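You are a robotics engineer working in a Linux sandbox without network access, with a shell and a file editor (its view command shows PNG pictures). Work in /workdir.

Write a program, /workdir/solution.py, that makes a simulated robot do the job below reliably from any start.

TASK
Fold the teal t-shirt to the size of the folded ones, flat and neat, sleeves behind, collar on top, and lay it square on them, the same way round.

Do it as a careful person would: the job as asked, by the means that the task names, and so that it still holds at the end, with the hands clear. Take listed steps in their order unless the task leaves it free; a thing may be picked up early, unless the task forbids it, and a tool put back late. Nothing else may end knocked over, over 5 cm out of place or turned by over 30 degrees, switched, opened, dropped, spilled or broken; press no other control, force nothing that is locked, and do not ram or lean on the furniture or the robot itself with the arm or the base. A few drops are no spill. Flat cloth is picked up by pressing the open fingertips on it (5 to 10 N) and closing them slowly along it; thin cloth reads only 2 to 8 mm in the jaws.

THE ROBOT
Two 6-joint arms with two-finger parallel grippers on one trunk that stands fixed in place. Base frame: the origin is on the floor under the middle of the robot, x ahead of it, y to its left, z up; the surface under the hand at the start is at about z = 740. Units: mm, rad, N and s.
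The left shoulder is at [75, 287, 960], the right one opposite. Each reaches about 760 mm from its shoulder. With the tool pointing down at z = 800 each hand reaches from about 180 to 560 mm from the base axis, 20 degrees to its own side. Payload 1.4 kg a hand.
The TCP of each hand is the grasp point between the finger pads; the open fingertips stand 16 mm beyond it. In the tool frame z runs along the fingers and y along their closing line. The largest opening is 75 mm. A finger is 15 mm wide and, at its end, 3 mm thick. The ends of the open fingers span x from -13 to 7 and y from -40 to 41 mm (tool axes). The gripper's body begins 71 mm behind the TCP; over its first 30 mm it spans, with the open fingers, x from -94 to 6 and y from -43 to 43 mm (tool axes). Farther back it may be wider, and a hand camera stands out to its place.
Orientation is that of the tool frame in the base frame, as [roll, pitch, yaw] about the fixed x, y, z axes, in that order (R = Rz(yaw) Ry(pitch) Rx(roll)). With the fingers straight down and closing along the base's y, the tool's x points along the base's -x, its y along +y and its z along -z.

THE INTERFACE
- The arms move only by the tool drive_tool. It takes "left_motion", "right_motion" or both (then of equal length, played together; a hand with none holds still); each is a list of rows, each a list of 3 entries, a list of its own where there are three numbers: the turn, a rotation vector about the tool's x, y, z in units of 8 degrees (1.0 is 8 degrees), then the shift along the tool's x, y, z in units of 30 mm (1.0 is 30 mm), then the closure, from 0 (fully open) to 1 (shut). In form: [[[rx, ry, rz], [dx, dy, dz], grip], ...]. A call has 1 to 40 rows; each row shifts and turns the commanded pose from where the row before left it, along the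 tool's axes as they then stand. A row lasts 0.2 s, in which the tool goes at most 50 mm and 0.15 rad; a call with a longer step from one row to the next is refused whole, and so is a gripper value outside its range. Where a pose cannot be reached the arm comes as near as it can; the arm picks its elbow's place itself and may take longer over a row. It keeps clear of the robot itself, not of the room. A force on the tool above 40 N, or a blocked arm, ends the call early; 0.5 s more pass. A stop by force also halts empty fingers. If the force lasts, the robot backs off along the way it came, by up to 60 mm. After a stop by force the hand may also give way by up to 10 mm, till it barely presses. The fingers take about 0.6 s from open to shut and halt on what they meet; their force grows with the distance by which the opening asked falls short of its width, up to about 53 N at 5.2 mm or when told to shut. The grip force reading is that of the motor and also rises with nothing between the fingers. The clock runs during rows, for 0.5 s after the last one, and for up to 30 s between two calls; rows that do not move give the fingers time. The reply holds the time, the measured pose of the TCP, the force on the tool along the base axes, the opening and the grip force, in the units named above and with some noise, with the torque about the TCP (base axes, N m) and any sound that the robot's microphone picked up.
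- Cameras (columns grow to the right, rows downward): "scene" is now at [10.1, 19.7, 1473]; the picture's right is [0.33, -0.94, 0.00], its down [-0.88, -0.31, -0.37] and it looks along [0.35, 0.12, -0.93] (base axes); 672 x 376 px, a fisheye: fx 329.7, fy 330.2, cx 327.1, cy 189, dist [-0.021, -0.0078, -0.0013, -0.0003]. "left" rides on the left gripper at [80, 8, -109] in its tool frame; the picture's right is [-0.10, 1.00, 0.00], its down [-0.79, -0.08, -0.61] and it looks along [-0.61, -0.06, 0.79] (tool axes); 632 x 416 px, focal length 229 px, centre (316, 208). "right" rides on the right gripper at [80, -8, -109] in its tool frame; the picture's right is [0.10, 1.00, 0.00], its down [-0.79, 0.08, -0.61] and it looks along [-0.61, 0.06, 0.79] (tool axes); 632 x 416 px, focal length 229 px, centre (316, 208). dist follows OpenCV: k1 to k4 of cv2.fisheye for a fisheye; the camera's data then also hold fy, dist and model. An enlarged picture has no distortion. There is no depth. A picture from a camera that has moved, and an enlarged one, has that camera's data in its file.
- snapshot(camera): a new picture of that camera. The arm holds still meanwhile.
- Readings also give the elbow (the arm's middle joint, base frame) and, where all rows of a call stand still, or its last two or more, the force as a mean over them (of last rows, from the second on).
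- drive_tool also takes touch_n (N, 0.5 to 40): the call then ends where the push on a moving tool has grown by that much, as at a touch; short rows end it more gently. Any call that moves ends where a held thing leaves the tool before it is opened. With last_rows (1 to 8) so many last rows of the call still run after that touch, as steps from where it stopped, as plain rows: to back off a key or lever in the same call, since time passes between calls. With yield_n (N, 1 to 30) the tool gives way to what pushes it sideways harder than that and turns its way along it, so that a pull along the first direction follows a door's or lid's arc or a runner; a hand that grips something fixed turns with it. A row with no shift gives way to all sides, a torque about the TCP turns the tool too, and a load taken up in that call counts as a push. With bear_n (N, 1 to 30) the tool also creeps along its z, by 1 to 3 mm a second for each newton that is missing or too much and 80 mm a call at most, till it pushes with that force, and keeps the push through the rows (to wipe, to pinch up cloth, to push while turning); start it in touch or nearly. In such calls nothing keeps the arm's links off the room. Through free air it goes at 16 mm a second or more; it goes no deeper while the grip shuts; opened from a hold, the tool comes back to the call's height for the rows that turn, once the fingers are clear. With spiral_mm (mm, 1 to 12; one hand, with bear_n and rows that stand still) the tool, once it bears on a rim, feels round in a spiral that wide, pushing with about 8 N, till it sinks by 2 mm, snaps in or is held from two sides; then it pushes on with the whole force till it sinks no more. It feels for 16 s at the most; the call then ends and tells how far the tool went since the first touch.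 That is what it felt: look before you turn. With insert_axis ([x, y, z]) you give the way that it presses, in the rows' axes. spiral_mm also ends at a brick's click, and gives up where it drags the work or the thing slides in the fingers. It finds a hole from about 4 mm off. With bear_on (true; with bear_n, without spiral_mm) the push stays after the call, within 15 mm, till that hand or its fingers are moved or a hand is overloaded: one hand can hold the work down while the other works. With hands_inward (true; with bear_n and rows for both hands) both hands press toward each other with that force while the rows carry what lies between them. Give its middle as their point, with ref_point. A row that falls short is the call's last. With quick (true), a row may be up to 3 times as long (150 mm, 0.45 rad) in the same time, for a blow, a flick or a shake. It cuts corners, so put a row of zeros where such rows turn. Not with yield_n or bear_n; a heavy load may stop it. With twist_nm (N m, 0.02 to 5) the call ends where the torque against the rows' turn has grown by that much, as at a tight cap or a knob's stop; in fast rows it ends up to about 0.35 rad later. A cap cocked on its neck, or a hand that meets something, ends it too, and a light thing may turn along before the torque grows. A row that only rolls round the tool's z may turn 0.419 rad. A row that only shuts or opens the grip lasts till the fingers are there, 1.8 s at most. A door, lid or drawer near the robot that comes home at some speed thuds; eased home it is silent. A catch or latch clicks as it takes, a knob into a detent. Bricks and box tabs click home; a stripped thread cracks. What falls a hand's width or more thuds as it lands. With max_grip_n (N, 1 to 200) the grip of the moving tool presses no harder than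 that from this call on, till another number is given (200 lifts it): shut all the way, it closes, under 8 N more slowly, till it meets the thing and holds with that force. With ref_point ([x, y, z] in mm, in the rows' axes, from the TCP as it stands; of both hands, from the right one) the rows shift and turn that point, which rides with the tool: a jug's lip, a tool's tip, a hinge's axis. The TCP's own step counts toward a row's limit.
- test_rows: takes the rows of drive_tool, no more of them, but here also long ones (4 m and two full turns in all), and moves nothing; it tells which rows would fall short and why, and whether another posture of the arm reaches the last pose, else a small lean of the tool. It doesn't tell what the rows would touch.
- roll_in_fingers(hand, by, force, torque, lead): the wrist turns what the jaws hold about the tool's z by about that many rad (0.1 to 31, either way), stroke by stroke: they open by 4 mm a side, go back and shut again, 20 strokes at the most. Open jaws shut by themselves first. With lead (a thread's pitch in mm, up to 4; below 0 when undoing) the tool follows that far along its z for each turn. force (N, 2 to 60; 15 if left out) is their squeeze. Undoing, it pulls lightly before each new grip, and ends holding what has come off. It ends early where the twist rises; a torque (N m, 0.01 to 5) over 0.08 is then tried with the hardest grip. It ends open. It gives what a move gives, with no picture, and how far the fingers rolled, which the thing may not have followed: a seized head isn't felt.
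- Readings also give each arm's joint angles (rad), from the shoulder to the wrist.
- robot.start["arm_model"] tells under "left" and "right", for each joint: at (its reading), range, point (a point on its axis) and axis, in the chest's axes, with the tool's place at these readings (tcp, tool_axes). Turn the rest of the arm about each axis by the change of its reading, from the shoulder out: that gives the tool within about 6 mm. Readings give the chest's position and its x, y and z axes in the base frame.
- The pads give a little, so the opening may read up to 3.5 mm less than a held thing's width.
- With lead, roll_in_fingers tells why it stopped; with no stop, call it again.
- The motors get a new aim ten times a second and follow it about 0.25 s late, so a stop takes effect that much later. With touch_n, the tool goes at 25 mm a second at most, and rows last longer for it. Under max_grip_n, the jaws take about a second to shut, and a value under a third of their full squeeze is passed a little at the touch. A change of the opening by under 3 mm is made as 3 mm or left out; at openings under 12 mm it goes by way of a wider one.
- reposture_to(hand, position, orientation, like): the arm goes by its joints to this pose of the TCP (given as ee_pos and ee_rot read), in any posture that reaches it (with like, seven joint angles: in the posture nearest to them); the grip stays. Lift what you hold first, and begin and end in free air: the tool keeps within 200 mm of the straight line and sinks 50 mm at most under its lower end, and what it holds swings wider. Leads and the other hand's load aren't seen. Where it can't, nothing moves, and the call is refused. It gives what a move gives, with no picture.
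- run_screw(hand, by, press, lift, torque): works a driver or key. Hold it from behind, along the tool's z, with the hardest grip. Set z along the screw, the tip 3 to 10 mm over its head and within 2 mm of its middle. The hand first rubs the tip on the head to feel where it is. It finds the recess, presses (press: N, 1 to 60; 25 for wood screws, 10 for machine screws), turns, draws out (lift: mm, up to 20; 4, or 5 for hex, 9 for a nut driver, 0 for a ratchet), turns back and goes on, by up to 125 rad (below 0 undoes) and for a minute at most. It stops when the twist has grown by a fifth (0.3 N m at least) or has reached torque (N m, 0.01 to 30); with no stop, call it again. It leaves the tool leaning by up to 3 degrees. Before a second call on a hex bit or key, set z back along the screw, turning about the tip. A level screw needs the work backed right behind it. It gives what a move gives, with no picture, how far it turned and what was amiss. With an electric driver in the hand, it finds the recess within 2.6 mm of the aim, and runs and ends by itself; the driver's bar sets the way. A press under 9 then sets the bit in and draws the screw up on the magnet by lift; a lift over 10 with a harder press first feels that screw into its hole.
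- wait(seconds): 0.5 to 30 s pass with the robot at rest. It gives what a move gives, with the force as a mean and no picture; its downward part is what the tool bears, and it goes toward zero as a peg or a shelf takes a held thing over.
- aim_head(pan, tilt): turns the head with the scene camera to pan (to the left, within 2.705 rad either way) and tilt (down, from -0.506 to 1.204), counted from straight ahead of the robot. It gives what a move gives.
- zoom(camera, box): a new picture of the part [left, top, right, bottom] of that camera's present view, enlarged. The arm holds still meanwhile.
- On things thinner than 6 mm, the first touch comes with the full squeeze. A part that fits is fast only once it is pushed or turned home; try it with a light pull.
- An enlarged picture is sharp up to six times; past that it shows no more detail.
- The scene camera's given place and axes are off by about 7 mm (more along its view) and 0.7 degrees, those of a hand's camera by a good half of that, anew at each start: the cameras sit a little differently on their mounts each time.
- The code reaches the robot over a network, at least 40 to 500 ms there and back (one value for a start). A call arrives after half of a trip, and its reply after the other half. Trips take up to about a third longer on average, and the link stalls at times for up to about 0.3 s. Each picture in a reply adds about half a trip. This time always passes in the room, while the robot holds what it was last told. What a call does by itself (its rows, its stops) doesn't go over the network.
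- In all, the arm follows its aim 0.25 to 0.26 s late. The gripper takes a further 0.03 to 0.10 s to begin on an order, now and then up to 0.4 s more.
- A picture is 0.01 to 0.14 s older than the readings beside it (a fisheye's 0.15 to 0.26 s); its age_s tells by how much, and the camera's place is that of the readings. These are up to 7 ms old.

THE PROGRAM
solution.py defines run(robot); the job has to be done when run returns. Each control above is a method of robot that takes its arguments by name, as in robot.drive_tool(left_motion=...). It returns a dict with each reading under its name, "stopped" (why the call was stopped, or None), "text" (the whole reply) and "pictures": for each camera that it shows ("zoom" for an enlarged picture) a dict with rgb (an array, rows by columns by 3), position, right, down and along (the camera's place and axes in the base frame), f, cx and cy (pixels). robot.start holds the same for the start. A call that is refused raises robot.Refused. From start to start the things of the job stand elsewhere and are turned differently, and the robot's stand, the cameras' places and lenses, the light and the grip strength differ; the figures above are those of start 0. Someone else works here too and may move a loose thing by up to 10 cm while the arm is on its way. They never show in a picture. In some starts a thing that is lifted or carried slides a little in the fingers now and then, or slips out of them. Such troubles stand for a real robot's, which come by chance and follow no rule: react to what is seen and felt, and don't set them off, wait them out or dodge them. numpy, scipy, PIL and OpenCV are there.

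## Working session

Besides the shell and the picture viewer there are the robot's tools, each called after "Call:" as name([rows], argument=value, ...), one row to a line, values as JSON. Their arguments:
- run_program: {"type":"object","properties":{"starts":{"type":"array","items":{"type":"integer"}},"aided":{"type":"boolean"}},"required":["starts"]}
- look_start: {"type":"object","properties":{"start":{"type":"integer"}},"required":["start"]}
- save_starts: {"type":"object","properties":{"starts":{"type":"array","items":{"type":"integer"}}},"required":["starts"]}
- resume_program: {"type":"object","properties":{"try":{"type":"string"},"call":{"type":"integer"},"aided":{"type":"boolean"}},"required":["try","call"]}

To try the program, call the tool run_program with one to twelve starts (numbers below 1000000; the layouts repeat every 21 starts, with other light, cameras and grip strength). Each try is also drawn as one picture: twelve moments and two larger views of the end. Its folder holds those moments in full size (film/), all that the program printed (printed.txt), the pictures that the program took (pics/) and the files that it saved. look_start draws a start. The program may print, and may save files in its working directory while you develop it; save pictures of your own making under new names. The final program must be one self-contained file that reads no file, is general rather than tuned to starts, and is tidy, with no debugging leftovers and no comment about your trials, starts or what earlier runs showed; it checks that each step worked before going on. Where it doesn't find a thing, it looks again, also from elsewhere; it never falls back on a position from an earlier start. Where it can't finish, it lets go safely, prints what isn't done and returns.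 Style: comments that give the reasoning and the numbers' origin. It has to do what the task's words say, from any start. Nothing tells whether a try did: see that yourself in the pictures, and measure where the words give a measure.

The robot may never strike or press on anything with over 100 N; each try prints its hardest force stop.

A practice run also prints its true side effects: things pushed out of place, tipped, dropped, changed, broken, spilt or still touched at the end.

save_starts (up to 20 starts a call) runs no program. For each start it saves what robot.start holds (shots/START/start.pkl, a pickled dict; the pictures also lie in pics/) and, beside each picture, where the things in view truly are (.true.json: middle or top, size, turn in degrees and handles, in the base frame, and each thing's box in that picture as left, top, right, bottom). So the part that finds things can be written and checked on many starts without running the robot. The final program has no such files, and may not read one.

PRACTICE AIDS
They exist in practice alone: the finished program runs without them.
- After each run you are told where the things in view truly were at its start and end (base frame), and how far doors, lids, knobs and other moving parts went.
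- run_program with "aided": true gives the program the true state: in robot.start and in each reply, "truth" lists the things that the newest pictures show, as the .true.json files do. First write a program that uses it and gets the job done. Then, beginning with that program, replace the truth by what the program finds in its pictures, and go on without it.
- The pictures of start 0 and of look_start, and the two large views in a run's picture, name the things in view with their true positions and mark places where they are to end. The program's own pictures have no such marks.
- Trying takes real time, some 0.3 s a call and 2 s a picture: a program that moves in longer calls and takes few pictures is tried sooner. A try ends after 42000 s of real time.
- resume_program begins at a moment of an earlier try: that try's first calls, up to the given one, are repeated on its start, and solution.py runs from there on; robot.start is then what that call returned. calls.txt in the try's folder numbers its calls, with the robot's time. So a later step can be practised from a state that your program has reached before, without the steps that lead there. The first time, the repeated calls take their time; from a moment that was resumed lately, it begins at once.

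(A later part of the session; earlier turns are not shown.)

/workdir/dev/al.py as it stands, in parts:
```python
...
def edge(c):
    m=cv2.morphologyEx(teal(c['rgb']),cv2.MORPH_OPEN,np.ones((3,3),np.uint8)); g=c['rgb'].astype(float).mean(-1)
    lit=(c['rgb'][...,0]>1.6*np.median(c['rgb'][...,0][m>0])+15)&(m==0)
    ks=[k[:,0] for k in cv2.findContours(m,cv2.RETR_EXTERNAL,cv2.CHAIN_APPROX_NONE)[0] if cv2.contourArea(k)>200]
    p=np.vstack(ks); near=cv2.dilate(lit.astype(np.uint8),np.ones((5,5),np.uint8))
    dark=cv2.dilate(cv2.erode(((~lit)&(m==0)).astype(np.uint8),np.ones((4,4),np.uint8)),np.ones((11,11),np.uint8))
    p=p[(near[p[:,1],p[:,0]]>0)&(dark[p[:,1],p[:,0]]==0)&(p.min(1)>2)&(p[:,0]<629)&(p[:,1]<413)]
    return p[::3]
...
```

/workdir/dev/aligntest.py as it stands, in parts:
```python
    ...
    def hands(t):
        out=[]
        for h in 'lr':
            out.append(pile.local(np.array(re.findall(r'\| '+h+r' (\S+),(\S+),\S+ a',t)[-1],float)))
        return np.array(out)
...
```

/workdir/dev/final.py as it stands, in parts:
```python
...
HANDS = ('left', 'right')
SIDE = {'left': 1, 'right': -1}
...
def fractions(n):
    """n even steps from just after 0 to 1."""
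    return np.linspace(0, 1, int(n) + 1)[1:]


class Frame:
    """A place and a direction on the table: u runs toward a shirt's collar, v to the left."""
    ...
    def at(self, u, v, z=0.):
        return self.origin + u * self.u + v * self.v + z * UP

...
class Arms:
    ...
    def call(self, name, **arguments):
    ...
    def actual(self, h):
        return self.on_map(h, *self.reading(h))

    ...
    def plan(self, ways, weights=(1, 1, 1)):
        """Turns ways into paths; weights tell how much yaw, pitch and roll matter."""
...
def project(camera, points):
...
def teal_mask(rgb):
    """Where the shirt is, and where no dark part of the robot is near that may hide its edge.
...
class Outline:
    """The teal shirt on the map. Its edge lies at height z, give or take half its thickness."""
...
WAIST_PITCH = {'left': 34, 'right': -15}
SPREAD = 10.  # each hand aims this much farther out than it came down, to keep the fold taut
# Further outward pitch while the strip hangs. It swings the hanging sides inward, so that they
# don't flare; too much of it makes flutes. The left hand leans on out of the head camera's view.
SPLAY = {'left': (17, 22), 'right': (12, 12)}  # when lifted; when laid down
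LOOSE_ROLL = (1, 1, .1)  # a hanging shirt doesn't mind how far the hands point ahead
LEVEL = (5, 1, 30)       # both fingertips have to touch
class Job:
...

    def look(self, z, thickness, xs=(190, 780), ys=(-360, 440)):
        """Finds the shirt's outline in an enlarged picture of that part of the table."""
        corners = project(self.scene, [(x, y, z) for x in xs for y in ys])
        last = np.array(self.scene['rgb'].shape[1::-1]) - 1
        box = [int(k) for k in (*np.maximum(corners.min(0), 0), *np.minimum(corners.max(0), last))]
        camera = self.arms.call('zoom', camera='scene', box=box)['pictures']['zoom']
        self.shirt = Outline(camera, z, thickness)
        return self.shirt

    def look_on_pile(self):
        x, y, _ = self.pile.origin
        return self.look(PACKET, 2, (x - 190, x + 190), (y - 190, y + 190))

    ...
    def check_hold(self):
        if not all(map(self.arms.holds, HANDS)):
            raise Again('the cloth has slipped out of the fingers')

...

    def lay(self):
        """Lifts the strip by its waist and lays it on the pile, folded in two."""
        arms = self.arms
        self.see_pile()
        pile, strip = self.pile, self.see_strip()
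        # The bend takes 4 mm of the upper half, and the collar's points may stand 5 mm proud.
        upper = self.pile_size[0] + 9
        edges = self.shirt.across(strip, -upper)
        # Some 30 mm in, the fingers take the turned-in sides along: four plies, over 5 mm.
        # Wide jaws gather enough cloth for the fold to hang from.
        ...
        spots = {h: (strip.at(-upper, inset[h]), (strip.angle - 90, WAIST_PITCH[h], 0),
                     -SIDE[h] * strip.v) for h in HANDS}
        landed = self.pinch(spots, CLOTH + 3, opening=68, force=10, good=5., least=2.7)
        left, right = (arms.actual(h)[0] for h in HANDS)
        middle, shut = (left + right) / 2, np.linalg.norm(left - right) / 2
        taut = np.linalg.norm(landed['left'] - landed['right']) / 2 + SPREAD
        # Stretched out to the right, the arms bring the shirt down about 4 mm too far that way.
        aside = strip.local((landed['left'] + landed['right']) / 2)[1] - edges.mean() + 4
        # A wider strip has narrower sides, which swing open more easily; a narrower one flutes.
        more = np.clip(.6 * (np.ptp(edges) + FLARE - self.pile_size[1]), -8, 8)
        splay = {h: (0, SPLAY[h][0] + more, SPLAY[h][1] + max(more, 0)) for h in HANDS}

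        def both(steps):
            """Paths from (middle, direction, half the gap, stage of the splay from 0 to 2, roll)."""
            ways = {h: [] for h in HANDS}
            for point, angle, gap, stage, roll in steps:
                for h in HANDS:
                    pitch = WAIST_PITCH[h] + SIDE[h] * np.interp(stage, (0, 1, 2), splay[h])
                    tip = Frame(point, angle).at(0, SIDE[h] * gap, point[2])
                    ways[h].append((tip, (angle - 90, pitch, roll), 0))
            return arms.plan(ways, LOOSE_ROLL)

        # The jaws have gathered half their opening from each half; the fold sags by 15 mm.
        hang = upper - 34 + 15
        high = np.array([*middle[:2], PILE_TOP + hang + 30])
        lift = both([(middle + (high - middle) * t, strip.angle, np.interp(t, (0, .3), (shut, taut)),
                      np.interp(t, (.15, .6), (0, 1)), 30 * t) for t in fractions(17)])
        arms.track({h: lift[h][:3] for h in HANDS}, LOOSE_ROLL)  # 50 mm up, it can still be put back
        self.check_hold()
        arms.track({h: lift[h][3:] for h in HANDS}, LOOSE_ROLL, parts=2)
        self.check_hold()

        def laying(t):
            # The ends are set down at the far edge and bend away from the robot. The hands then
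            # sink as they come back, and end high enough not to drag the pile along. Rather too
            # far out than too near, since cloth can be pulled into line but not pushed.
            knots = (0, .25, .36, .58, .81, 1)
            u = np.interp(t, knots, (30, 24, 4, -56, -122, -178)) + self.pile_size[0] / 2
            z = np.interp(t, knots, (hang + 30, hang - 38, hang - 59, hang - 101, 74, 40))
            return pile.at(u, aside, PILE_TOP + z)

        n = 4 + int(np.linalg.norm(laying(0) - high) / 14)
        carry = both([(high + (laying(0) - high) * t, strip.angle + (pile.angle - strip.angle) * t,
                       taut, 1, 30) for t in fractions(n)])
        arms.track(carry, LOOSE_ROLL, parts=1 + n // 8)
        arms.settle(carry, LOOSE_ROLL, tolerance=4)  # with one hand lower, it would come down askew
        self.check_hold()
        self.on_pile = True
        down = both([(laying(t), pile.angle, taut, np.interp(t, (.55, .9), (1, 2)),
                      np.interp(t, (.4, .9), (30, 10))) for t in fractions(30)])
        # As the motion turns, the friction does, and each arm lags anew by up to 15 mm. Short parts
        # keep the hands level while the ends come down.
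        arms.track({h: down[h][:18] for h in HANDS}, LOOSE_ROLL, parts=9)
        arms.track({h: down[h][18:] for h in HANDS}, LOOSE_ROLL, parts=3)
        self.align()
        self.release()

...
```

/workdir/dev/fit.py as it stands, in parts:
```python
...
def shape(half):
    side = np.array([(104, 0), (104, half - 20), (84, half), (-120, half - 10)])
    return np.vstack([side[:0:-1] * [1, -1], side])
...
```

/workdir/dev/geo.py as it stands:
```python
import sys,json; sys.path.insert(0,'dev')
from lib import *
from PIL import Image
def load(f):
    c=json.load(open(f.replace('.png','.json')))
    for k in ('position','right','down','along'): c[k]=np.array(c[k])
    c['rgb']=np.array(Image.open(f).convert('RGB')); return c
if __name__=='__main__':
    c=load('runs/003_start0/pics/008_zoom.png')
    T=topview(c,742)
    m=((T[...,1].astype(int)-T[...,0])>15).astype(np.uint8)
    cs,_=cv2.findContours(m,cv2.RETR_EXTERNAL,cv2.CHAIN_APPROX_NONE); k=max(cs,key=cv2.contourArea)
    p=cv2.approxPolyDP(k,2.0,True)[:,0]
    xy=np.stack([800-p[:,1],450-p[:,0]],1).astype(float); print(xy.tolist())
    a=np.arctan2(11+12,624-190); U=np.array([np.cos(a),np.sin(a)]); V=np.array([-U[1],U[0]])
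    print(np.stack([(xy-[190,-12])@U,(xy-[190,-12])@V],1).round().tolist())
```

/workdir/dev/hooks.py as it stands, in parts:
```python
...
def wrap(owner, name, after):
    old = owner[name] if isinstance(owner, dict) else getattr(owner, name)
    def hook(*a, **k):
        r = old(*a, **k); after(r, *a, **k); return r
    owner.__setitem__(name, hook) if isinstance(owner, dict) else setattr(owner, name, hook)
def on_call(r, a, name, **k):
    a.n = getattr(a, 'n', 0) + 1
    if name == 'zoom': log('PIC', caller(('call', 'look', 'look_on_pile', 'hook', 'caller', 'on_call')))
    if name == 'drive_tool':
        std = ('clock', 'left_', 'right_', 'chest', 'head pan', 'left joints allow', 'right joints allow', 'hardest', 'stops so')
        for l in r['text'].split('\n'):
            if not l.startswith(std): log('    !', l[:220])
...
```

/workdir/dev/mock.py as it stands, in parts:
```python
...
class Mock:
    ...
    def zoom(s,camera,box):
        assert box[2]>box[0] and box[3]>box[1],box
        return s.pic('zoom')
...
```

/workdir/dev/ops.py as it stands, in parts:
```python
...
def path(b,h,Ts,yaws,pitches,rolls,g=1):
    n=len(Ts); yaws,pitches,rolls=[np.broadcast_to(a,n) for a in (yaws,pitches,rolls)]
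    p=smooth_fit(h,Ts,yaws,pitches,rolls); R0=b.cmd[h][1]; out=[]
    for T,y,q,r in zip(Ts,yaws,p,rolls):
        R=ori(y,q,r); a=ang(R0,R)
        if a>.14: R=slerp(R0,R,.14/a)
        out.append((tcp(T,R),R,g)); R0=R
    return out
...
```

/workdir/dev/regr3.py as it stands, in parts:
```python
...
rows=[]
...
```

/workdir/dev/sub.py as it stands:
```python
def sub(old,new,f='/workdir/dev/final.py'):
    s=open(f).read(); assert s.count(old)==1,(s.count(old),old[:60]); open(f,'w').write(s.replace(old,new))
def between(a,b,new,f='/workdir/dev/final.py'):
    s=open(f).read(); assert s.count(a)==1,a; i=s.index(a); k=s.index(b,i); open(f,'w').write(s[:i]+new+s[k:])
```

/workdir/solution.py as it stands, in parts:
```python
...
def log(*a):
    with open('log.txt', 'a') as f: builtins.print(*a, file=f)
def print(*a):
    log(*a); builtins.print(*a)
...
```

Call:
run_program(starts=[945,946,958,963,957,947])

```text
start 945: the program ran to its end; ended at 171 s after 99 calls; force stops 0; side effects: guest tee is still touched; picture: runs/051_start945/film.png
truly, at the start (base frame, mm): teal t-shirt middle [421.0, 0.0, 742.0], its own corners (two of the hem, then the upper outer ends) [[199.0, -178.0, 742.0], [181.0, 155.0, 742.0], [523.0, 259.0, 743.0], [549.0, -246.0, 743.0]], the middle of its top edge [624.0, 11.0, 742.0], 100% lying open; folded white t-shirt middle [337.0, -409.0, 771.0], turned -73.0 degrees; folded yellow t-shirt middle [346.0, -398.0, 750.0], turned -75.0 degrees
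truly, at the end (base frame, mm): teal t-shirt middle [396.0, -7.0, 950.0], its own corners (two of the hem, then the upper outer ends) [[376.0, 51.0, 849.0], [395.0, -48.0, 843.0], [371.0, 25.0, 888.0], [408.0, -17.0, 898.0]], the middle of its top edge [405.0, -4.0, 837.0], 9% lying open; folded white t-shirt middle [337.0, -409.0, 771.0], turned -73.0 degrees; folded yellow t-shirt middle [346.0, -398.0, 750.0], turned -75.0 degrees

start 946: the program ran to its end; ended at 197 s after 104 calls; force stops 0; side effects: guest tee is still touched; picture: runs/051_start946/film.png
truly, at the start (base frame, mm): teal t-shirt middle [421.0, 50.0, 742.0], its own corners (two of the hem, then the upper outer ends) [[199.0, -128.0, 742.0], [181.0, 204.0, 742.0], [523.0, 308.0, 743.0], [549.0, -196.0, 743.0]], the middle of its top edge [624.0, 61.0, 742.0], 100% lying open; folded white t-shirt middle [288.0, -291.0, 771.0], turned -93.0 degrees; folded yellow t-shirt middle [298.0, -290.0, 750.0], turned -95.0 degrees
truly, at the end (base frame, mm): teal t-shirt middle [422.0, -1.0, 941.0], its own corners (two of the hem, then the upper outer ends) [[401.0, 39.0, 829.0], [410.0, -12.0, 835.0], [401.0, 14.0, 866.0], [443.0, -26.0, 890.0]], the middle of its top edge [448.0, 8.0, 841.0], 10% lying open; folded white t-shirt middle [288.0, -291.0, 771.0], turned -93.0 degrees; folded yellow t-shirt middle [298.0, -290.0, 750.0], turned -95.0 degrees

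start 958: the program ran to its end; ended at 177 s after 101 calls; force stops 0; side effects: guest tee is still touched; picture: runs/051_start958/film.png
truly, at the start (base frame, mm): teal t-shirt middle [421.0, 100.0, 742.0], its own corners (two of the hem, then the upper outer ends) [[199.0, -78.0, 742.0], [181.0, 255.0, 742.0], [523.0, 359.0, 743.0], [549.0, -146.0, 743.0]], the middle of its top edge [624.0, 111.0, 742.0], 100% lying open; folded white t-shirt middle [276.0, -231.0, 771.0], turned -88.0 degrees; folded yellow t-shirt middle [286.0, -227.0, 750.0], turned -91.0 degrees
truly, at the end (base frame, mm): teal t-shirt middle [438.0, -6.0, 935.0], its own corners (two of the hem, then the upper outer ends) [[425.0, 27.0, 805.0], [440.0, -43.0, 802.0], [425.0, 23.0, 886.0], [443.0, -17.0, 887.0]], the middle of its top edge [469.0, 6.0, 846.0], 10% lying open; folded white t-shirt middle [276.0, -232.0, 771.0], turned -89.0 degrees; folded yellow t-shirt middle [286.0, -227.0, 750.0], turned -91.0 degrees

start 963: the program ran to its end; ended at 161 s after 101 calls; force stops 0; side effects: guest tee is still touched; picture: runs/051_start963/film.png
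truly, at the start (base frame, mm): teal t-shirt middle [421.0, 0.0, 742.0], its own corners (two of the hem, then the upper outer ends) [[199.0, -178.0, 742.0], [181.0, 154.0, 742.0], [523.0, 258.0, 743.0], [549.0, -246.0, 743.0]], the middle of its top edge [624.0, 11.0, 742.0], 100% lying open; folded white t-shirt middle [287.0, -370.0, 771.0], turned -94.0 degrees; folded yellow t-shirt middle [297.0, -371.0, 750.0], turned -97.0 degrees
truly, at the end (base frame, mm): teal t-shirt middle [425.0, -1.0, 948.0], its own corners (two of the hem, then the upper outer ends) [[412.0, 33.0, 831.0], [422.0, -49.0, 831.0], [409.0, 29.0, 894.0], [445.0, -26.0, 898.0]], the middle of its top edge [442.0, 9.0, 846.0], 9% lying open; folded white t-shirt middle [287.0, -370.0, 771.0], turned -94.0 degrees; folded yellow t-shirt middle [297.0, -371.0, 750.0], turned -97.0 degrees

start 957: the program ran to its end; ended at 187 s after 99 calls; force stops 0; side effects: guest tee is still touched; picture: runs/051_start957/film.png
truly, at the start (base frame, mm): teal t-shirt middle [421.0, 50.0, 742.0], its own corners (two of the hem, then the upper outer ends) [[199.0, -128.0, 742.0], [181.0, 204.0, 742.0], [523.0, 308.0, 743.0], [549.0, -196.0, 743.0]], the middle of its top edge [624.0, 61.0, 742.0], 100% lying open; folded white t-shirt middle [409.0, -367.0, 771.0], turned -81.0 degrees; folded yellow t-shirt middle [420.0, -356.0, 750.0], turned -84.0 degrees
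truly, at the end (base frame, mm): teal t-shirt middle [421.0, -2.0, 949.0], its own corners (two of the hem, then the upper outer ends) [[407.0, 33.0, 847.0], [430.0, -54.0, 830.0], [395.0, 19.0, 890.0], [444.0, -27.0, 909.0]], the middle of its top edge [423.0, 14.0, 842.0], 9% lying open; folded white t-shirt middle [409.0, -367.0, 771.0], turned -81.0 degrees; folded yellow t-shirt middle [420.0, -356.0, 750.0], turned -84.0 degrees

start 947: the program ran to its end; ended at 195 s after 103 calls; force stops 0; side effects: guest tee is still touched; picture: runs/051_start947/film.png
truly, at the start (base frame, mm): teal t-shirt middle [421.0, 0.0, 742.0], its own corners (two of the hem, then the upper outer ends) [[199.0, -178.0, 742.0], [181.0, 154.0, 742.0], [523.0, 258.0, 743.0], [549.0, -246.0, 743.0]], the middle of its top edge [624.0, 11.0, 742.0], 100% lying open; folded white t-shirt middle [340.0, -376.0, 771.0], turned -108.0 degrees; folded yellow t-shirt middle [350.0, -374.0, 750.0], turned -111.0 degrees
truly, at the end (base frame, mm): teal t-shirt middle [400.0, 9.0, 942.0], its own corners (two of the hem, then the upper outer ends) [[392.0, 39.0, 838.0], [403.0, -40.0, 835.0], [388.0, 32.0, 879.0], [404.0, 4.0, 874.0]], the middle of its top edge [417.0, 22.0, 834.0], 10% lying open; folded white t-shirt middle [340.0, -376.0, 771.0], turned -108.0 degrees; folded yellow t-shirt middle [350.0, -374.0, 750.0], turned -111.0 degrees
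```

```bash
cd /workdir && cp dev/final.py solution.py && cat > dev/sens.py <<'EOF'
import sys,glob,re,os,pickle,numpy as np,cv2; sys.path.insert(0,'/workdir/dev')
from geo import load
import final as F
two=r'\| l ([-\d,]+) a([-\d,]+) e([-\d,]+) F([-\d,]+) w([\d.]+) \| r ([-\d,]+) a([-\d,]+) e([-\d,]+) F([-\d,]+) w([\d.]+)'
ims=[]; T=[]
for d in sorted(glob.glob(f'runs/{sys.argv[1]}*')):
    t=open(d+'/log.txt').read(); names=re.findall(r'PIC (\S+)',t); fs=sorted(glob.glob(d+'/pics/*zoom.png')); parts=t.split('PIC on_hold')
    ks=[k for k,n in enumerate(names) if n=='on_hold']; sets=['0']+re.findall(r'SET (\S+)',t); row=[]; tt=[]
    for i,k in enumerate(ks):
        H=[np.array(eval(g)) for g in re.findall(two,parts[i])[-1]]
        mid=(H[0]+H[5])/2; fr=F.Frame(mid,H[1][0]+90) if i==0 else F.Frame(mid,fr.angle)
        c=load(fs[k]); z,v=np.meshgrid(np.arange(50,-290,-1.),np.arange(135,-135,-1.),indexing='ij')
        uv=F.project(c,fr.at(5,0,mid[2])+v[...,None]*fr.v+z[...,None]*F.UP).astype(np.float32)
        m=cv2.remap(F.teal_mask(c['rgb'])[0],uv[...,0],uv[...,1],cv2.INTER_NEAREST)>0
        ext=lambda a,b:(v[m&(z<=-a)&(z>=-b)].max(),v[m&(z<=-a)&(z>=-b)].min())
        tt.append([*ext(70,110),*ext(160,260)])
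        im=cv2.resize(cv2.remap(c['rgb'],uv[...,0],uv[...,1],cv2.INTER_LINEAR),None,fx=.52,fy=.52,interpolation=cv2.INTER_AREA); im=np.ascontiguousarray((255*(im/255.)**.7).astype(np.uint8)); cv2.putText(im,sets[i],(3,170),0,.5,(0,0,255),1); row.append(im)
    ims.append(np.hstack(row)); T.append(tt)
T=np.array(T)
for i,s in enumerate(sets): print(f'{s:5}',' | '.join(' '.join(f'{x:4.0f}' for x in q[i]) for q in T),' || ',(T[:,i]-T[:,1]).mean(0).round())
cv2.imwrite('pics/sheet.png',np.vstack(ims)[...,::-1])
EOF
python3 dev/sens.py 051
```

```text
0       85  -85   92  -91 |   80  -93   82  -80 |   82  -86   78  -93 |   82  -79   82  -74 |   79  -83   81  -85 |   77  -90   79  -95  ||  [0. 2. 0. 3.]
base    86  -87   93  -94 |   78  -97   80  -85 |   81  -89   77  -98 |   82  -80   81  -76 |   79  -85   83  -87 |   78  -92   79  -98  ||  [0. 0. 0. 0.]
L+      81  -87   84  -95 |   69  -97   69  -85 |   76  -87   76  -96 |   78  -80   76  -75 |   70  -85   72  -87 |   74  -90   79  -92  ||  [-6.  1. -6.  1.]
L-      91  -91   98 -100 |   91  -93   99  -81 |   95  -87   82  -94 |   91  -81   95  -81 |   89  -83   92  -85 |   90  -93   94  -97  ||  [10.  0. 11.  0.]
base    86  -89   92  -97 |   80 -101   83  -87 |   85  -89   79  -96 |   81  -82   81  -81 |   77  -86   81  -87 |   81  -92   83  -98  ||  [ 1. -2.  1. -1.]
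R+      87  -81   97  -82 |   83  -80   89  -68 |   83  -79   80  -78 |   82  -74   77  -67 |   79  -79   81  -67 |   80  -86   81  -86  ||  [ 2.  8.  2. 15.]
R-      87 -100   94 -117 |   81 -109   84 -100 |   88  -97   82 -117 |   82  -92   82  -96 |   78  -97   83 -112 |   81 -101   83 -111  ||  [  2. -11.   2. -19.]
base    87  -91   94  -98 |   84  -97   90  -83 |   84  -88   78  -95 |   82  -84   80  -83 |   81  -85   85  -85 |   83  -92   85  -95  ||  [ 3. -1.  3. -0.]
z+      91  -88  105  -93 |   89  -90   99  -77 |   91  -85   97  -89 |   85  -81   86  -77 |   84  -85   94  -84 |   88  -87   94  -84  ||  [ 7.  2. 14.  6.]
z-      83  -93   81 -101 |   76 -107   73  -88 |   88  -88   74  -93 |   78  -87   69  -86 |   74  -91   68  -87 |   75 -103   71 -110  ||  [ -2.  -6. -10.  -4.]
base    89  -90   97  -97 |   82  -99   85 -108 |   89  -89   83  -95 |   82  -83   82  -81 |   80  -86   86  -87 |   83  -94   85  -97  ||  [ 4. -2.  4. -4.]
g-      84  -86   92  -93 |   77  -97   83  -81 |   84  -80   80  -86 |   75  -78   76  -78 |   77  -80   86  -82 |   80  -89   84  -95  ||  [-1.  3.  1.  4.]
g+      88  -92   94 -100 |   82 -100   85 -108 |   91  -91   86  -98 |   83  -85   81  -83 |   80  -89   80  -89 |   81  -98   82 -102  ||  [ 4. -4.  2. -7.]
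base    87  -91   93 -100 |   82 -100   84  -85 |   86  -89   81  -96 |   82  -85   81  -84 |   80  -88   81  -89 |   82  -95   84  -99  ||  [ 2. -3.  2. -2.]
```

View /workdir/pics/sheet.png

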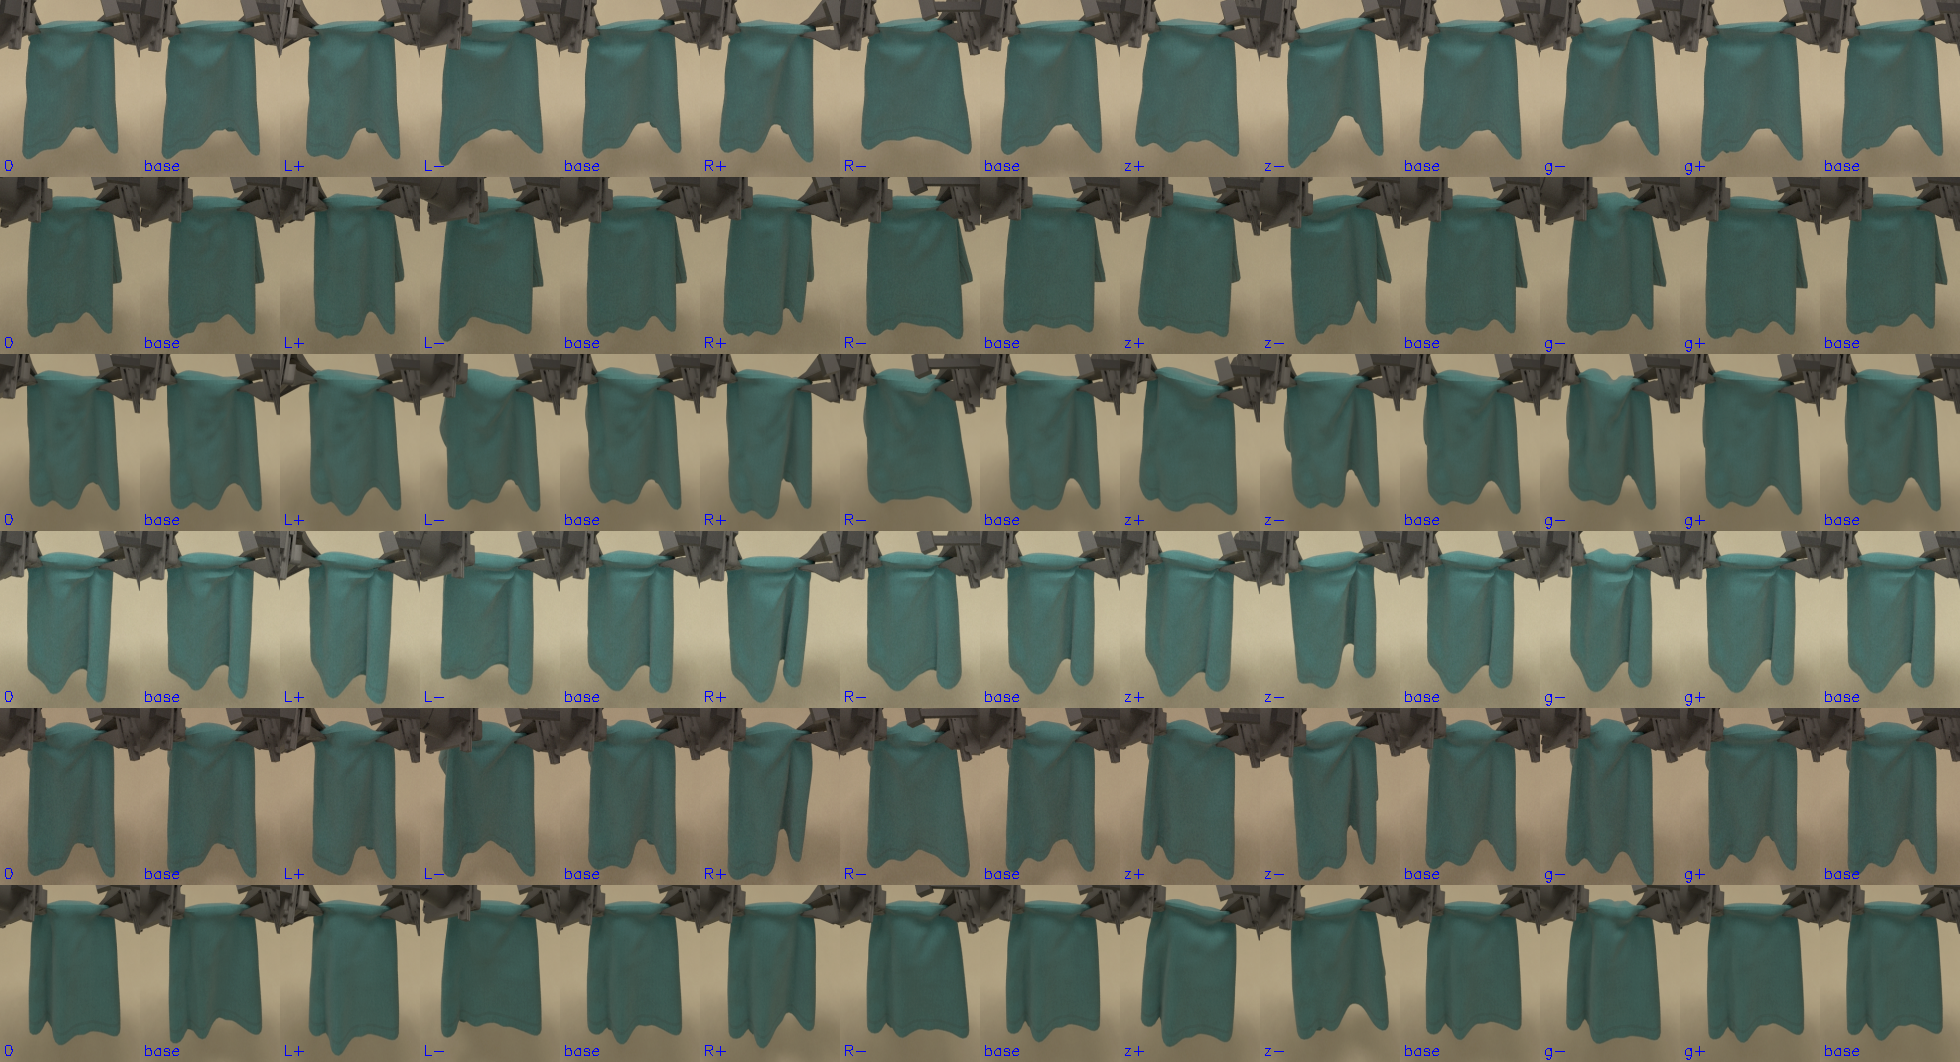

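```bash
cd /workdir && python3 - <<'EOF'
import pickle,numpy as np
R=pickle.load(open('/tmp/rows.pkl','rb')); g=lambda k:np.array([r[k] for r in R],float)
def loo(X,y):
    X=np.c_[np.ones(len(y)),X]; H=X@np.linalg.pinv(X); e=(y-H@y)/(1-np.diag(H)); return round(np.sqrt((e**2).mean()),1),(np.linalg.pinv(X)@y).round(2)
for nm,f in dict(b=lambda s:g(s+'b0'),c=lambda s:g(s+'c0'),e=lambda s:g(s+'e0'),be=lambda s:(g(s+'b0')+g(s+'e0'))/2,bc=lambda s:(g(s+'b0')+g(s+'c0'))/2,bcd=lambda s:(g(s+'b0')+g(s+'c0')+g(s+'d0'))/3).items():
    L,Rr=f('L'),f('R'); print(nm,'L %.0f±%.1f R %.0f±%.1f'%(L.mean(),L.std(),Rr.mean(),Rr.std()))
    for t in ('fL','fR','W','SH'): print('    ',t,'%.0f±%.1f'%(g(t).mean(),g(t).std()),*loo(np.c_[L-L.mean(),Rr-Rr.mean()],g(t)))
print(g('spL0').mean(),g('spR0').mean())
for r in sorted(R,key=lambda r:r['wb0']): print(r['n'],*(f'{k} {r[k]:.0f}' for k in ('Lb0','Rb0','Le0','Re0','Ld0','Rd0','W','SH','spL0','spR0','ww')))
EOF
```

```text
b L 75±7.9 R -85±7.5
     fL 98±11.0 8.7 [9.75e+01 9.40e-01 4.00e-02]
     fR -96±9.4 7.1 [-96.18   0.35   0.87]
     W 194±11.5 8.5 [193.68   0.59  -0.83]
     SH -0±9.0 8.4 [-0.02  0.35  0.52]
c L 74±9.4 R -87±8.7
     fL 98±11.0 9.5 [ 9.75e+01  6.70e-01 -1.00e-02]
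     fR -96±9.4 7.1 [-96.18   0.27   0.72]
     W 194±11.5 9.3 [193.68   0.4   -0.72]
     SH -0±9.0 8.2 [-0.02  0.29  0.49]
e L 77±9.7 R -89±9.0
     fL 98±11.0 8.6 [ 9.75e+01  7.70e-01 -3.00e-02]
     fR -96±9.4 7.1 [-96.18   0.33   0.68]
     W 194±11.5 8.7 [193.68   0.44  -0.71]
     SH -0±9.0 8.0 [-0.02  0.37  0.46]
be L 76±8.6 R -87±8.1
     fL 98±11.0 8.5 [97.5   0.88  0.  ]
     fR -96±9.4 7.0 [-96.18   0.35   0.79]
     W 194±11.5 8.5 [193.68   0.53  -0.78]
     SH -0±9.0 8.2 [-0.02  0.39  0.51]
bc L 74±8.3 R -86±8.0
     fL 98±11.0 9.0 [9.75e+01 8.40e-01 2.00e-02]
     fR -96±9.4 7.0 [-96.18   0.33   0.8 ]
     W 194±11.5 8.8 [193.68   0.51  -0.78]
     SH -0±9.0 8.3 [-0.02  0.34  0.52]
bcd L 74±9.5 R -86±8.5
     fL 98±11.0 8.9 [ 9.75e+01  7.40e-01 -5.00e-02]
     fR -96±9.4 7.0 [-96.18   0.31   0.73]
     W 194±11.5 8.9 [193.68   0.42  -0.78]
     SH -0±9.0 8.1 [-0.02  0.35  0.48]
12.625 8.25
044_824 Lb0 59 Rb0 -68 Le0 59 Re0 -68 Ld0 52 Rd0 -61 W 173 SH -11 spL0 9 spR0 8 ww 159
043_786 Lb0 57 Rb0 -72 Le0 57 Re0 -77 Ld0 45 Rd0 -77 W 161 SH 10 spL0 17 spR0 18 ww 159
043_778 Lb0 59 Rb0 -76 Le0 59 Re0 -76 Ld0 57 Rd0 -75 W 167 SH 16 spL0 17 spR0 15 ww 150
043_782 Lb0 63 Rb0 -73 Le0 69 Re0 -73 Ld0 69 Rd0 -65 W 193 SH 17 spL0 17 spR0 17 ww 163
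045_843 Lb0 65 Rb0 -76 Le0 65 Re0 -76 Ld0 60 Rd0 -75 W 190 SH 5 spL0 15 spR0 7 ww 163
043_792 Lb0 62 Rb0 -82 Le0 62 Re0 -84 Ld0 45 Rd0 -83 W 178 SH -13 spL0 17 spR0 17 ww 159
043_793 Lb0 70 Rb0 -74 Le0 70 Re0 -77 Ld0 67 Rd0 -77 W 183 SH 2 spL0 19 spR0 17 ww 158
044_837 Lb0 72 Rb0 -76 Le0 73 Re0 -76 Ld0 73 Rd0 -70 W 194 SH 3 spL0 7 spR0 7 ww 167
043_787 Lb0 75 Rb0 -75 Le0 75 Re0 -75 Ld0 73 Rd0 -71 W 180 SH 9 spL0 18 spR0 19 ww 165
048_882 Lb0 70 Rb0 -82 Le0 81 Re0 -86 Ld0 81 Rd0 -86 W 188 SH 2 spL0 17 spR0 9 ww 172
048_890 Lb0 69 Rb0 -83 Le0 70 Re0 -83 Ld0 70 Rd0 -83 W 180 SH -5 spL0 8 spR0 3 ww 161
048_898 Lb0 72 Rb0 -80 Le0 72 Re0 -81 Ld0 69 Rd0 -81 W 191 SH 10 spL0 14 spR0 8 ww 168
045_845 Lb0 70 Rb0 -83 Le0 70 Re0 -90 Ld0 65 Rd0 -90 W 193 SH -11 spL0 14 spR0 5 ww 168
048_902 Lb0 77 Rb0 -77 Le0 86 Re0 -78 Ld0 86 Rd0 -78 W 177 SH 9 spL0 15 spR0 10 ww 169
050_927 Lb0 73 Rb0 -81 Le0 73 Re0 -83 Ld0 69 Rd0 -83 W 191 SH -18 spL0 11 spR0 5 ww 169
045_842 Lb0 67 Rb0 -88 Le0 69 Re0 -99 Ld0 69 Rd0 -99 W 201 SH -3 spL0 14 spR0 6 ww 165
045_857 Lb0 78 Rb0 -77 Le0 86 Re0 -81 Ld0 77 Rd0 -81 W 184 SH -3 spL0 14 spR0 6 ww 162
044_820 Lb0 78 Rb0 -79 Le0 82 Re0 -82 Ld0 82 Rd0 -72 W 187 SH -7 spL0 7 spR0 6 ww 161
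045_859 Lb0 65 Rb0 -92 Le0 65 Re0 -101 Ld0 60 Rd0 -101 W 194 SH -20 spL0 12 spR0 3 ww 163
050_930 Lb0 72 Rb0 -85 Le0 74 Re0 -85 Ld0 72 Rd0 -83 W 185 SH 2 spL0 17 spR0 10 ww 179
043_777 Lb0 68 Rb0 -90 Le0 68 Re0 -97 Ld0 59 Rd0 -97 W 188 SH 3 spL0 18 spR0 16 ww 167
048_896 Lb0 72 Rb0 -86 Le0 79 Re0 -92 Ld0 79 Rd0 -92 W 191 SH 3 spL0 14 spR0 6 ww 172
045_841 Lb0 71 Rb0 -89 Le0 72 Re0 -95 Ld0 72 Rd0 -95 W 199 SH -4 spL0 12 spR0 4 ww 165
050_933 Lb0 67 Rb0 -93 Le0 67 Re0 -100 Ld0 57 Rd0 -100 W 199 SH -8 spL0 11 spR0 6 ww 168
044_836 Lb0 77 Rb0 -84 Le0 78 Re0 -87 Ld0 71 Rd0 -87 W 193 SH -9 spL0 8 spR0 8 ww 157
048_894 Lb0 84 Rb0 -77 Le0 85 Re0 -78 Ld0 85 Rd0 -78 W 186 SH 11 spL0 18 spR0 7 ww 179
043_796 Lb0 80 Rb0 -82 Le0 80 Re0 -88 Ld0 55 Rd0 -88 W 193 SH -4 spL0 16 spR0 16 ww 162
043_797 Lb0 83 Rb0 -79 Le0 88 Re0 -79 Ld0 88 Rd0 -73 W 187 SH 10 spL0 17 spR0 18 ww 174
050_943 Lb0 72 Rb0 -90 Le0 72 Re0 -95 Ld0 67 Rd0 -95 W 204 SH -10 spL0 13 spR0 9 ww 178
044_832 Lb0 79 Rb0 -84 Le0 82 Re0 -84 Ld0 82 Rd0 -78 W 183 SH 5 spL0 9 spR0 9 ww 168
045_855 Lb0 68 Rb0 -95 Le0 68 Re0 -99 Ld0 63 Rd0 -95 W 195 SH -9 spL0 13 spR0 6 ww 163
050_924 Lb0 69 Rb0 -94 Le0 69 Re0 -95 Ld0 58 Rd0 -92 W 200 SH -9 spL0 16 spR0 9 ww 176
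050_939 Lb0 74 Rb0 -89 Le0 74 Re0 -90 Ld0 68 Rd0 -90 W 200 SH -6 spL0 15 spR0 11 ww 179
043_781 Lb0 78 Rb0 -86 Le0 78 Re0 -86 Ld0 78 Rd0 -84 W 200 SH 1 spL0 17 spR0 16 ww 172
043_779 Lb0 67 Rb0 -98 Le0 67 Re0 -99 Ld0 65 Rd0 -98 W 196 SH -2 spL0 14 spR0 15 ww 176
043_784 Lb0 82 Rb0 -83 Le0 85 Re0 -83 Ld0 85 Rd0 -82 W 188 SH 7 spL0 18 spR0 17 ww 168
045_858 Lb0 77 Rb0 -88 Le0 77 Re0 -92 Ld0 76 Rd0 -92 W 189 SH 4 spL0 14 spR0 6 ww 173
050_937 Lb0 81 Rb0 -84 Le0 81 Re0 -89 Ld0 76 Rd0 -89 W 196 SH 3 spL0 11 spR0 5 ww 166
044_828 Lb0 84 Rb0 -82 Le0 84 Re0 -93 Ld0 73 Rd0 -93 W 211 SH 10 spL0 5 spR0 5 ww 156
048_884 Lb0 82 Rb0 -84 Le0 85 Re0 -91 Ld0 85 Rd0 -91 W 207 SH -3 spL0 12 spR0 7 ww 169
048_886 Lb0 78 Rb0 -88 Le0 82 Re0 -94 Ld0 82 Rd0 -94 W 179 SH -4 spL0 14 spR0 8 ww 165
045_849 Lb0 77 Rb0 -90 Le0 83 Re0 -98 Ld0 83 Rd0 -98 W 211 SH 3 spL0 12 spR0 4 ww 163
048_891 Lb0 71 Rb0 -97 Le0 71 Re0 -97 Ld0 62 Rd0 -96 W 215 SH 6 spL0 11 spR0 6 ww 170
050_926 Lb0 84 Rb0 -84 Le0 105 Re0 -85 Ld0 105 Rd0 -82 W 214 SH 22 spL0 11 spR0 3 ww 167
045_840 Lb0 80 Rb0 -89 Le0 84 Re0 -90 Ld0 84 Rd0 -90 W 207 SH 1 spL0 17 spR0 6 ww 175
045_853 Lb0 80 Rb0 -89 Le0 91 Re0 -97 Ld0 91 Rd0 -97 W 191 SH 1 spL0 14 spR0 6 ww 171
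050_935 Lb0 71 Rb0 -100 Le0 71 Re0 -104 Ld0 41 Rd0 -102 W 207 SH -17 spL0 4 spR0 0 ww 154
050_941 Lb0 90 Rb0 -81 Le0 90 Re0 -84 Ld0 78 Rd0 -84 W 200 SH 6 spL0 9 spR0 3 ww 166
045_851 Lb0 71 Rb0 -101 Le0 71 Re0 -105 Ld0 67 Rd0 -105 W 202 SH -5 spL0 14 spR0 7 ww 174
048_900 Lb0 82 Rb0 -90 Le0 90 Re0 -98 Ld0 90 Rd0 -98 W 197 SH -7 spL0 12 spR0 7 ww 167
050_928 Lb0 87 Rb0 -85 Le0 87 Re0 -90 Ld0 80 Rd0 -90 W 216 SH 1 spL0 10 spR0 4 ww 164
050_931 Lb0 84 Rb0 -88 Le0 91 Re0 -88 Ld0 91 Rd0 -86 W 205 SH 12 spL0 13 spR0 8 ww 167
044_809 Lb0 80 Rb0 -93 Le0 82 Re0 -97 Ld0 81 Rd0 -97 W 201 SH -15 spL0 0 spR0 0 ww 173
048_888 Lb0 88 Rb0 -92 Le0 88 Re0 -97 Ld0 86 Rd0 -97 W 209 SH 9 spL0 15 spR0 10 ww 173
048_885 Lb0 80 Rb0 -101 Le0 80 Re0 -106 Ld0 80 Rd0 -88 W 199 SH -4 spL0 6 spR0 1 ww 163
044_812 Lb0 92 Rb0 -91 Le0 92 Re0 -101 Ld0 80 Rd0 -101 W 200 SH 3 spL0 -5 spR0 -3 ww 166
```

```bash
cd /workdir && cat > /tmp/e.py <<'EOF'
import sys; sys.path.insert(0,'/workdir/dev')
from sub import *
between('''    def look(self, z, thickness''','''    def look_on_pile''','''    def enlarged(self, points):
        """A new picture of the part of the head camera's view that holds the points."""
        pixels = project(self.scene, points)
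        last = np.array(self.scene['rgb'].shape[1::-1]) - 1
        box = [int(k) for k in (*np.maximum(pixels.min(0), 0), *np.minimum(pixels.max(0), last))]
        return self.arms.call('zoom', camera='scene', box=box)['pictures']['zoom']

    def look(self, z, thickness, xs=(190, 780), ys=(-360, 440)):
        """Finds the shirt's outline on that part of the table."""
        self.shirt = Outline(self.enlarged([(x, y, z) for x in xs for y in ys]), z, thickness)
        return self.shirt

''')
sub('''    def lay(self):
''','''    def splay_wanted(self, angle):
        """The splay with which each side of the hanging strip would come to the pile's edge."""
        middle = sum(self.arms.actual(h)[0] for h in HANDS) / 2
        frame, v = Frame(middle, angle), np.arange(-150., 151.)
        camera = self.enlarged([frame.at(0, k, middle[2] - z) for k in v[[0, -1]] for z in (0, 250)])
        # Seen from the head, the shoulders show beside the hem's half 70 to 110 mm under the hands.
        band = project(camera, [[frame.at(5, k, middle[2] - z) for k in v] for z in range(70, 111, 5)])
        teal = cv2.remap(teal_mask(camera['rgb'])[0], band.astype(np.float32), None, cv2.INTER_NEAREST)
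        seen = v[teal.any(0)]
        if not 120 < len(seen) < 220:  # that isn't the strip's whole width
            return SPLAY
        # Laid down, the left edge lies 20 mm farther out than it is seen here, the right one 11.
        half = self.pile_size[1] / 2
        too_far = {'left': seen.max() + 20 - half, 'right': 11 - seen.min() - half}
        # A degree moves the left edge by 0.6 mm and the right one by 0.8; four fifths are corrected.
        per_mm = {'left': 1.3, 'right': 1.}
        return {h: np.clip(SPLAY[h] + per_mm[h] * too_far[h], 2, SPLAY[h] + 15) for h in HANDS}

    def lay(self):
''')
between('''# Further outward pitch while''','''LOOSE_ROLL = ''','''# Further outward pitch while the strip hangs. It swings the hanging sides inward, so that they
# don't flare; too much of it makes flutes.
SPLAY = {'left': 16, 'right': 13}
''')
between('''        # A wider strip has narrower sides''','''        # The jaws have gathered half''','''        splay = {h: [0, SPLAY[h]] for h in HANDS}

        def both(steps):
            """Paths from (middle, direction, half the gap, stage in the list of splays, roll)."""
            ways = {h: [] for h in HANDS}
            for point, angle, gap, stage, roll in steps:
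                for h in HANDS:
                    lean = np.interp(stage, range(len(splay[h])), splay[h])
                    tip = Frame(point, angle).at(0, SIDE[h] * gap, point[2])
                    ways[h].append((tip, (angle - 90, WAIST_PITCH[h] + SIDE[h] * lean, roll), 0))
            return arms.plan(ways, LOOSE_ROLL)

''')
sub('''parts=2)
        self.check_hold()
''','''parts=2)
        self.check_hold()
        for h, wanted in self.splay_wanted(strip.angle).items():
            splay[h].append(wanted)
        splay['left'].append(max(splay['left'][-1], 22))  # at last, out of the head camera's view
''')
sub("taut, 1, 30) for t in fractions(n)])","taut, np.interp(t, (0, .4), (1, 2)), 30) for t in fractions(n)])")
sub("np.interp(t, (.55, .9), (1, 2))","np.interp(t, (.55, .9), (2, 3))")
EOF
python3 /tmp/e.py && python3 - <<'EOF'
s=open('/workdir/dev/hooks.py').read()
s=s.replace("('call', 'look', 'look_on_pile', 'hook', 'caller', 'on_call')","('call', 'enlarged', 'look', 'look_on_pile', 'hook', 'caller', 'on_call')")
if 'splay_wanted' not in s: s+="wrap(Job, 'splay_wanted', lambda r, j, a: log('  SPLAY', *np.round(list(r.values()))))\n"
open('/workdir/dev/hooks.py','w').write(s)
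EOF
(cat dev/final.py dev/hooks.py; echo "Job.return_pile = lambda self: True") > solution.py && python3 dev/mock.py runs/048_start886 2>&1 | tail -3; grep -n "SPLAY\|PIC" /tmp/mock/900_start886/log.txt; sed -n 1,60p dev/mock.py
```

```text
Folded to [226. 179.] mm on a pile of [223. 183.] mm; near, right, far and left edge stand out by [ 4. -1. -0. -2.] mm.
Done.
calls 96 clock 153.8000000000001 /tmp/mock/900_start886/log.txt
3:PIC survey
5:PIC place_shirt
14:PIC place_shirt
37:PIC roll_over
60:PIC see_strip
70:PIC see_strip
83:PIC on_hold
84:PIC splay_wanted
85:  SPLAY 16 13
90:PIC on_hold
103:PIC align
106:PIC align
111:PIC faults
# dry run of solution.py on ideal arms with the pictures of an earlier try: mock.py runs/NNN_startK
import sys,glob,os,pickle,re,tempfile,numpy as np; sys.path.insert(0,'/workdir/dev')
from geo import load
from scipy.spatial.transform import Rotation as Ro
d=os.path.abspath(sys.argv[1]); start=int(d.split('start')[1])
class Mock:
    class Refused(Exception): pass
    def __init__(s):
        s.st=pickle.load(open(f'/workdir/shots/{min(start%21,19)}/start.pkl','rb')); s.start=dict(s.st); s.n=0
        s.pics={k:[f for f in sorted(glob.glob(f'{d}/pics/*_{k}.png')) if not os.path.basename(f).startswith('000')] for k in ('scene','left','right','zoom')}
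        if os.path.exists(d+'/log.txt'):
            names=re.findall(r'PIC (\S+)',open(d+'/log.txt').read()); drop={'on_settle'}|(set() if 'hooks' in open('/workdir/solution.py').read() else {'on_hold'})
            s.pics['zoom']=[f for f,n in zip(s.pics['zoom'],names) if n not in drop]
    def reply(s,**k):
        s.n+=1; return dict(s.st,stopped=None,text='clock',**k)
    def pic(s,k):
        f=s.pics[k].pop(0) if len(s.pics[k])>1 else s.pics[k][0]
        return s.reply(pictures={k:load(f)})
    def snapshot(s,camera): return s.pic(camera)
    def zoom(s,camera,box):
        assert box[2]>box[0] and box[3]>box[1],box
        return s.pic('zoom')
    def aim_head(s,**k): return s.reply()
    def wait(s,**k): return s.reply()
    def test_rows(s,**k): return s.reply()
    def drive_tool(s,**k):
        ls=[len(k[h+'_motion']) for h in ('left','right') if h+'_motion' in k]; assert len(set(ls))==1 and 0<ls[0]<=40,ls
        for h in ('left','right'):
            P,R=np.array(s.st[h+'_ee_pos']),Ro.from_euler('xyz',s.st[h+'_ee_rot']).as_matrix()
            for r,t,g in k.get(h+'_motion',[]):
                assert np.linalg.norm(t)*30<=50 and np.linalg.norm(r)*np.radians(8)<=.15 and 0<=g<=1,(r,t,g)
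                P=P+R@np.array(t)*30; R=R@Ro.from_rotvec(np.radians(8)*np.array(r)).as_matrix(); s.st[h+'_gripper_width']=max(75*(1-g),6.)
            s.st[h+'_ee_pos'],s.st[h+'_ee_rot']=P.tolist(),Ro.from_matrix(R).as_euler('xyz').tolist()
        s.st['clock']+=.2*ls[0]+.5
        return s.reply()
w=f'/tmp/mock/900_start{sys.argv[2] if len(sys.argv)>2 else start}'; os.makedirs(w,exist_ok=True); os.chdir(w); open('log.txt','w')
g={}; exec(compile(open('/workdir/solution.py').read(),'/workdir/solution.py','exec'),g); m=Mock(); g['run'](m); print('calls',m.n,'clock',m.st['clock'],w+'/log.txt')
```

```bash
cd /workdir && python3 - <<'EOF'
import sys,glob,re,numpy as np; sys.path.insert(0,'dev')
from geo import load
import final as F
two=r'\| l ([-\d,]+) a([-\d,]+) e([-\d,]+) F([-\d,]+) w([\d.]+) \| r ([-\d,]+) a([-\d,]+) e([-\d,]+) F([-\d,]+) w([\d.]+)'
for d in sorted(glob.glob('runs/048*')+glob.glob('runs/050*')):
    t=open(d+'/log.txt').read(); names=re.findall(r'PIC (\S+)',t); fs=sorted(glob.glob(d+'/pics/*zoom.png'))
    H=[np.array(eval(g)) for g in re.findall(two,t.split('PIC on_hold')[0])[-1]]
    j=F.Job.__new__(F.Job); j.pile_size=np.array([229,189.]); j.enlarged=lambda p:load(fs[names.index('on_hold')])
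    j.arms=type('A',(),{'actual':staticmethod(lambda h:(H[0] if h=='left' else H[5],None))})
    print(d[5:],{k:round(float(v)) for k,v in j.splay_wanted(H[1][0]+90).items()},end='; ')
EOF
```

```text
048_start882 {'left': 10, 'right': 12}; 048_start884 {'left': 26, 'right': 12}; 048_start885 {'left': 23, 'right': 28}; 048_start886 {'left': 21, 'right': 18}; 048_start888 {'left': 31, 'right': 22}; 048_start890 {'left': 8, 'right': 12}; 048_start891 {'left': 10, 'right': 26}; 048_start894 {'left': 27, 'right': 6}; 048_start896 {'left': 13, 'right': 16}; 048_start898 {'left': 13, 'right': 10}; 048_start900 {'left': 26, 'right': 20}; 048_start902 {'left': 19, 'right': 8}; 050_start924 {'left': 9, 'right': 24}; 050_start926 {'left': 28, 'right': 14}; 050_start927 {'left': 14, 'right': 10}; 050_start928 {'left': 31, 'right': 14}; 050_start930 {'left': 13, 'right': 14}; 050_start931 {'left': 28, 'right': 18}; 050_start933 {'left': 5, 'right': 22}; 050_start935 {'left': 11, 'right': 28}; 050_start937 {'left': 24, 'right': 14}; 050_start939 {'left': 15, 'right': 18}; 050_start941 {'left': 31, 'right': 10}; 050_start943 {'left': 13, 'right': 18}; 
```

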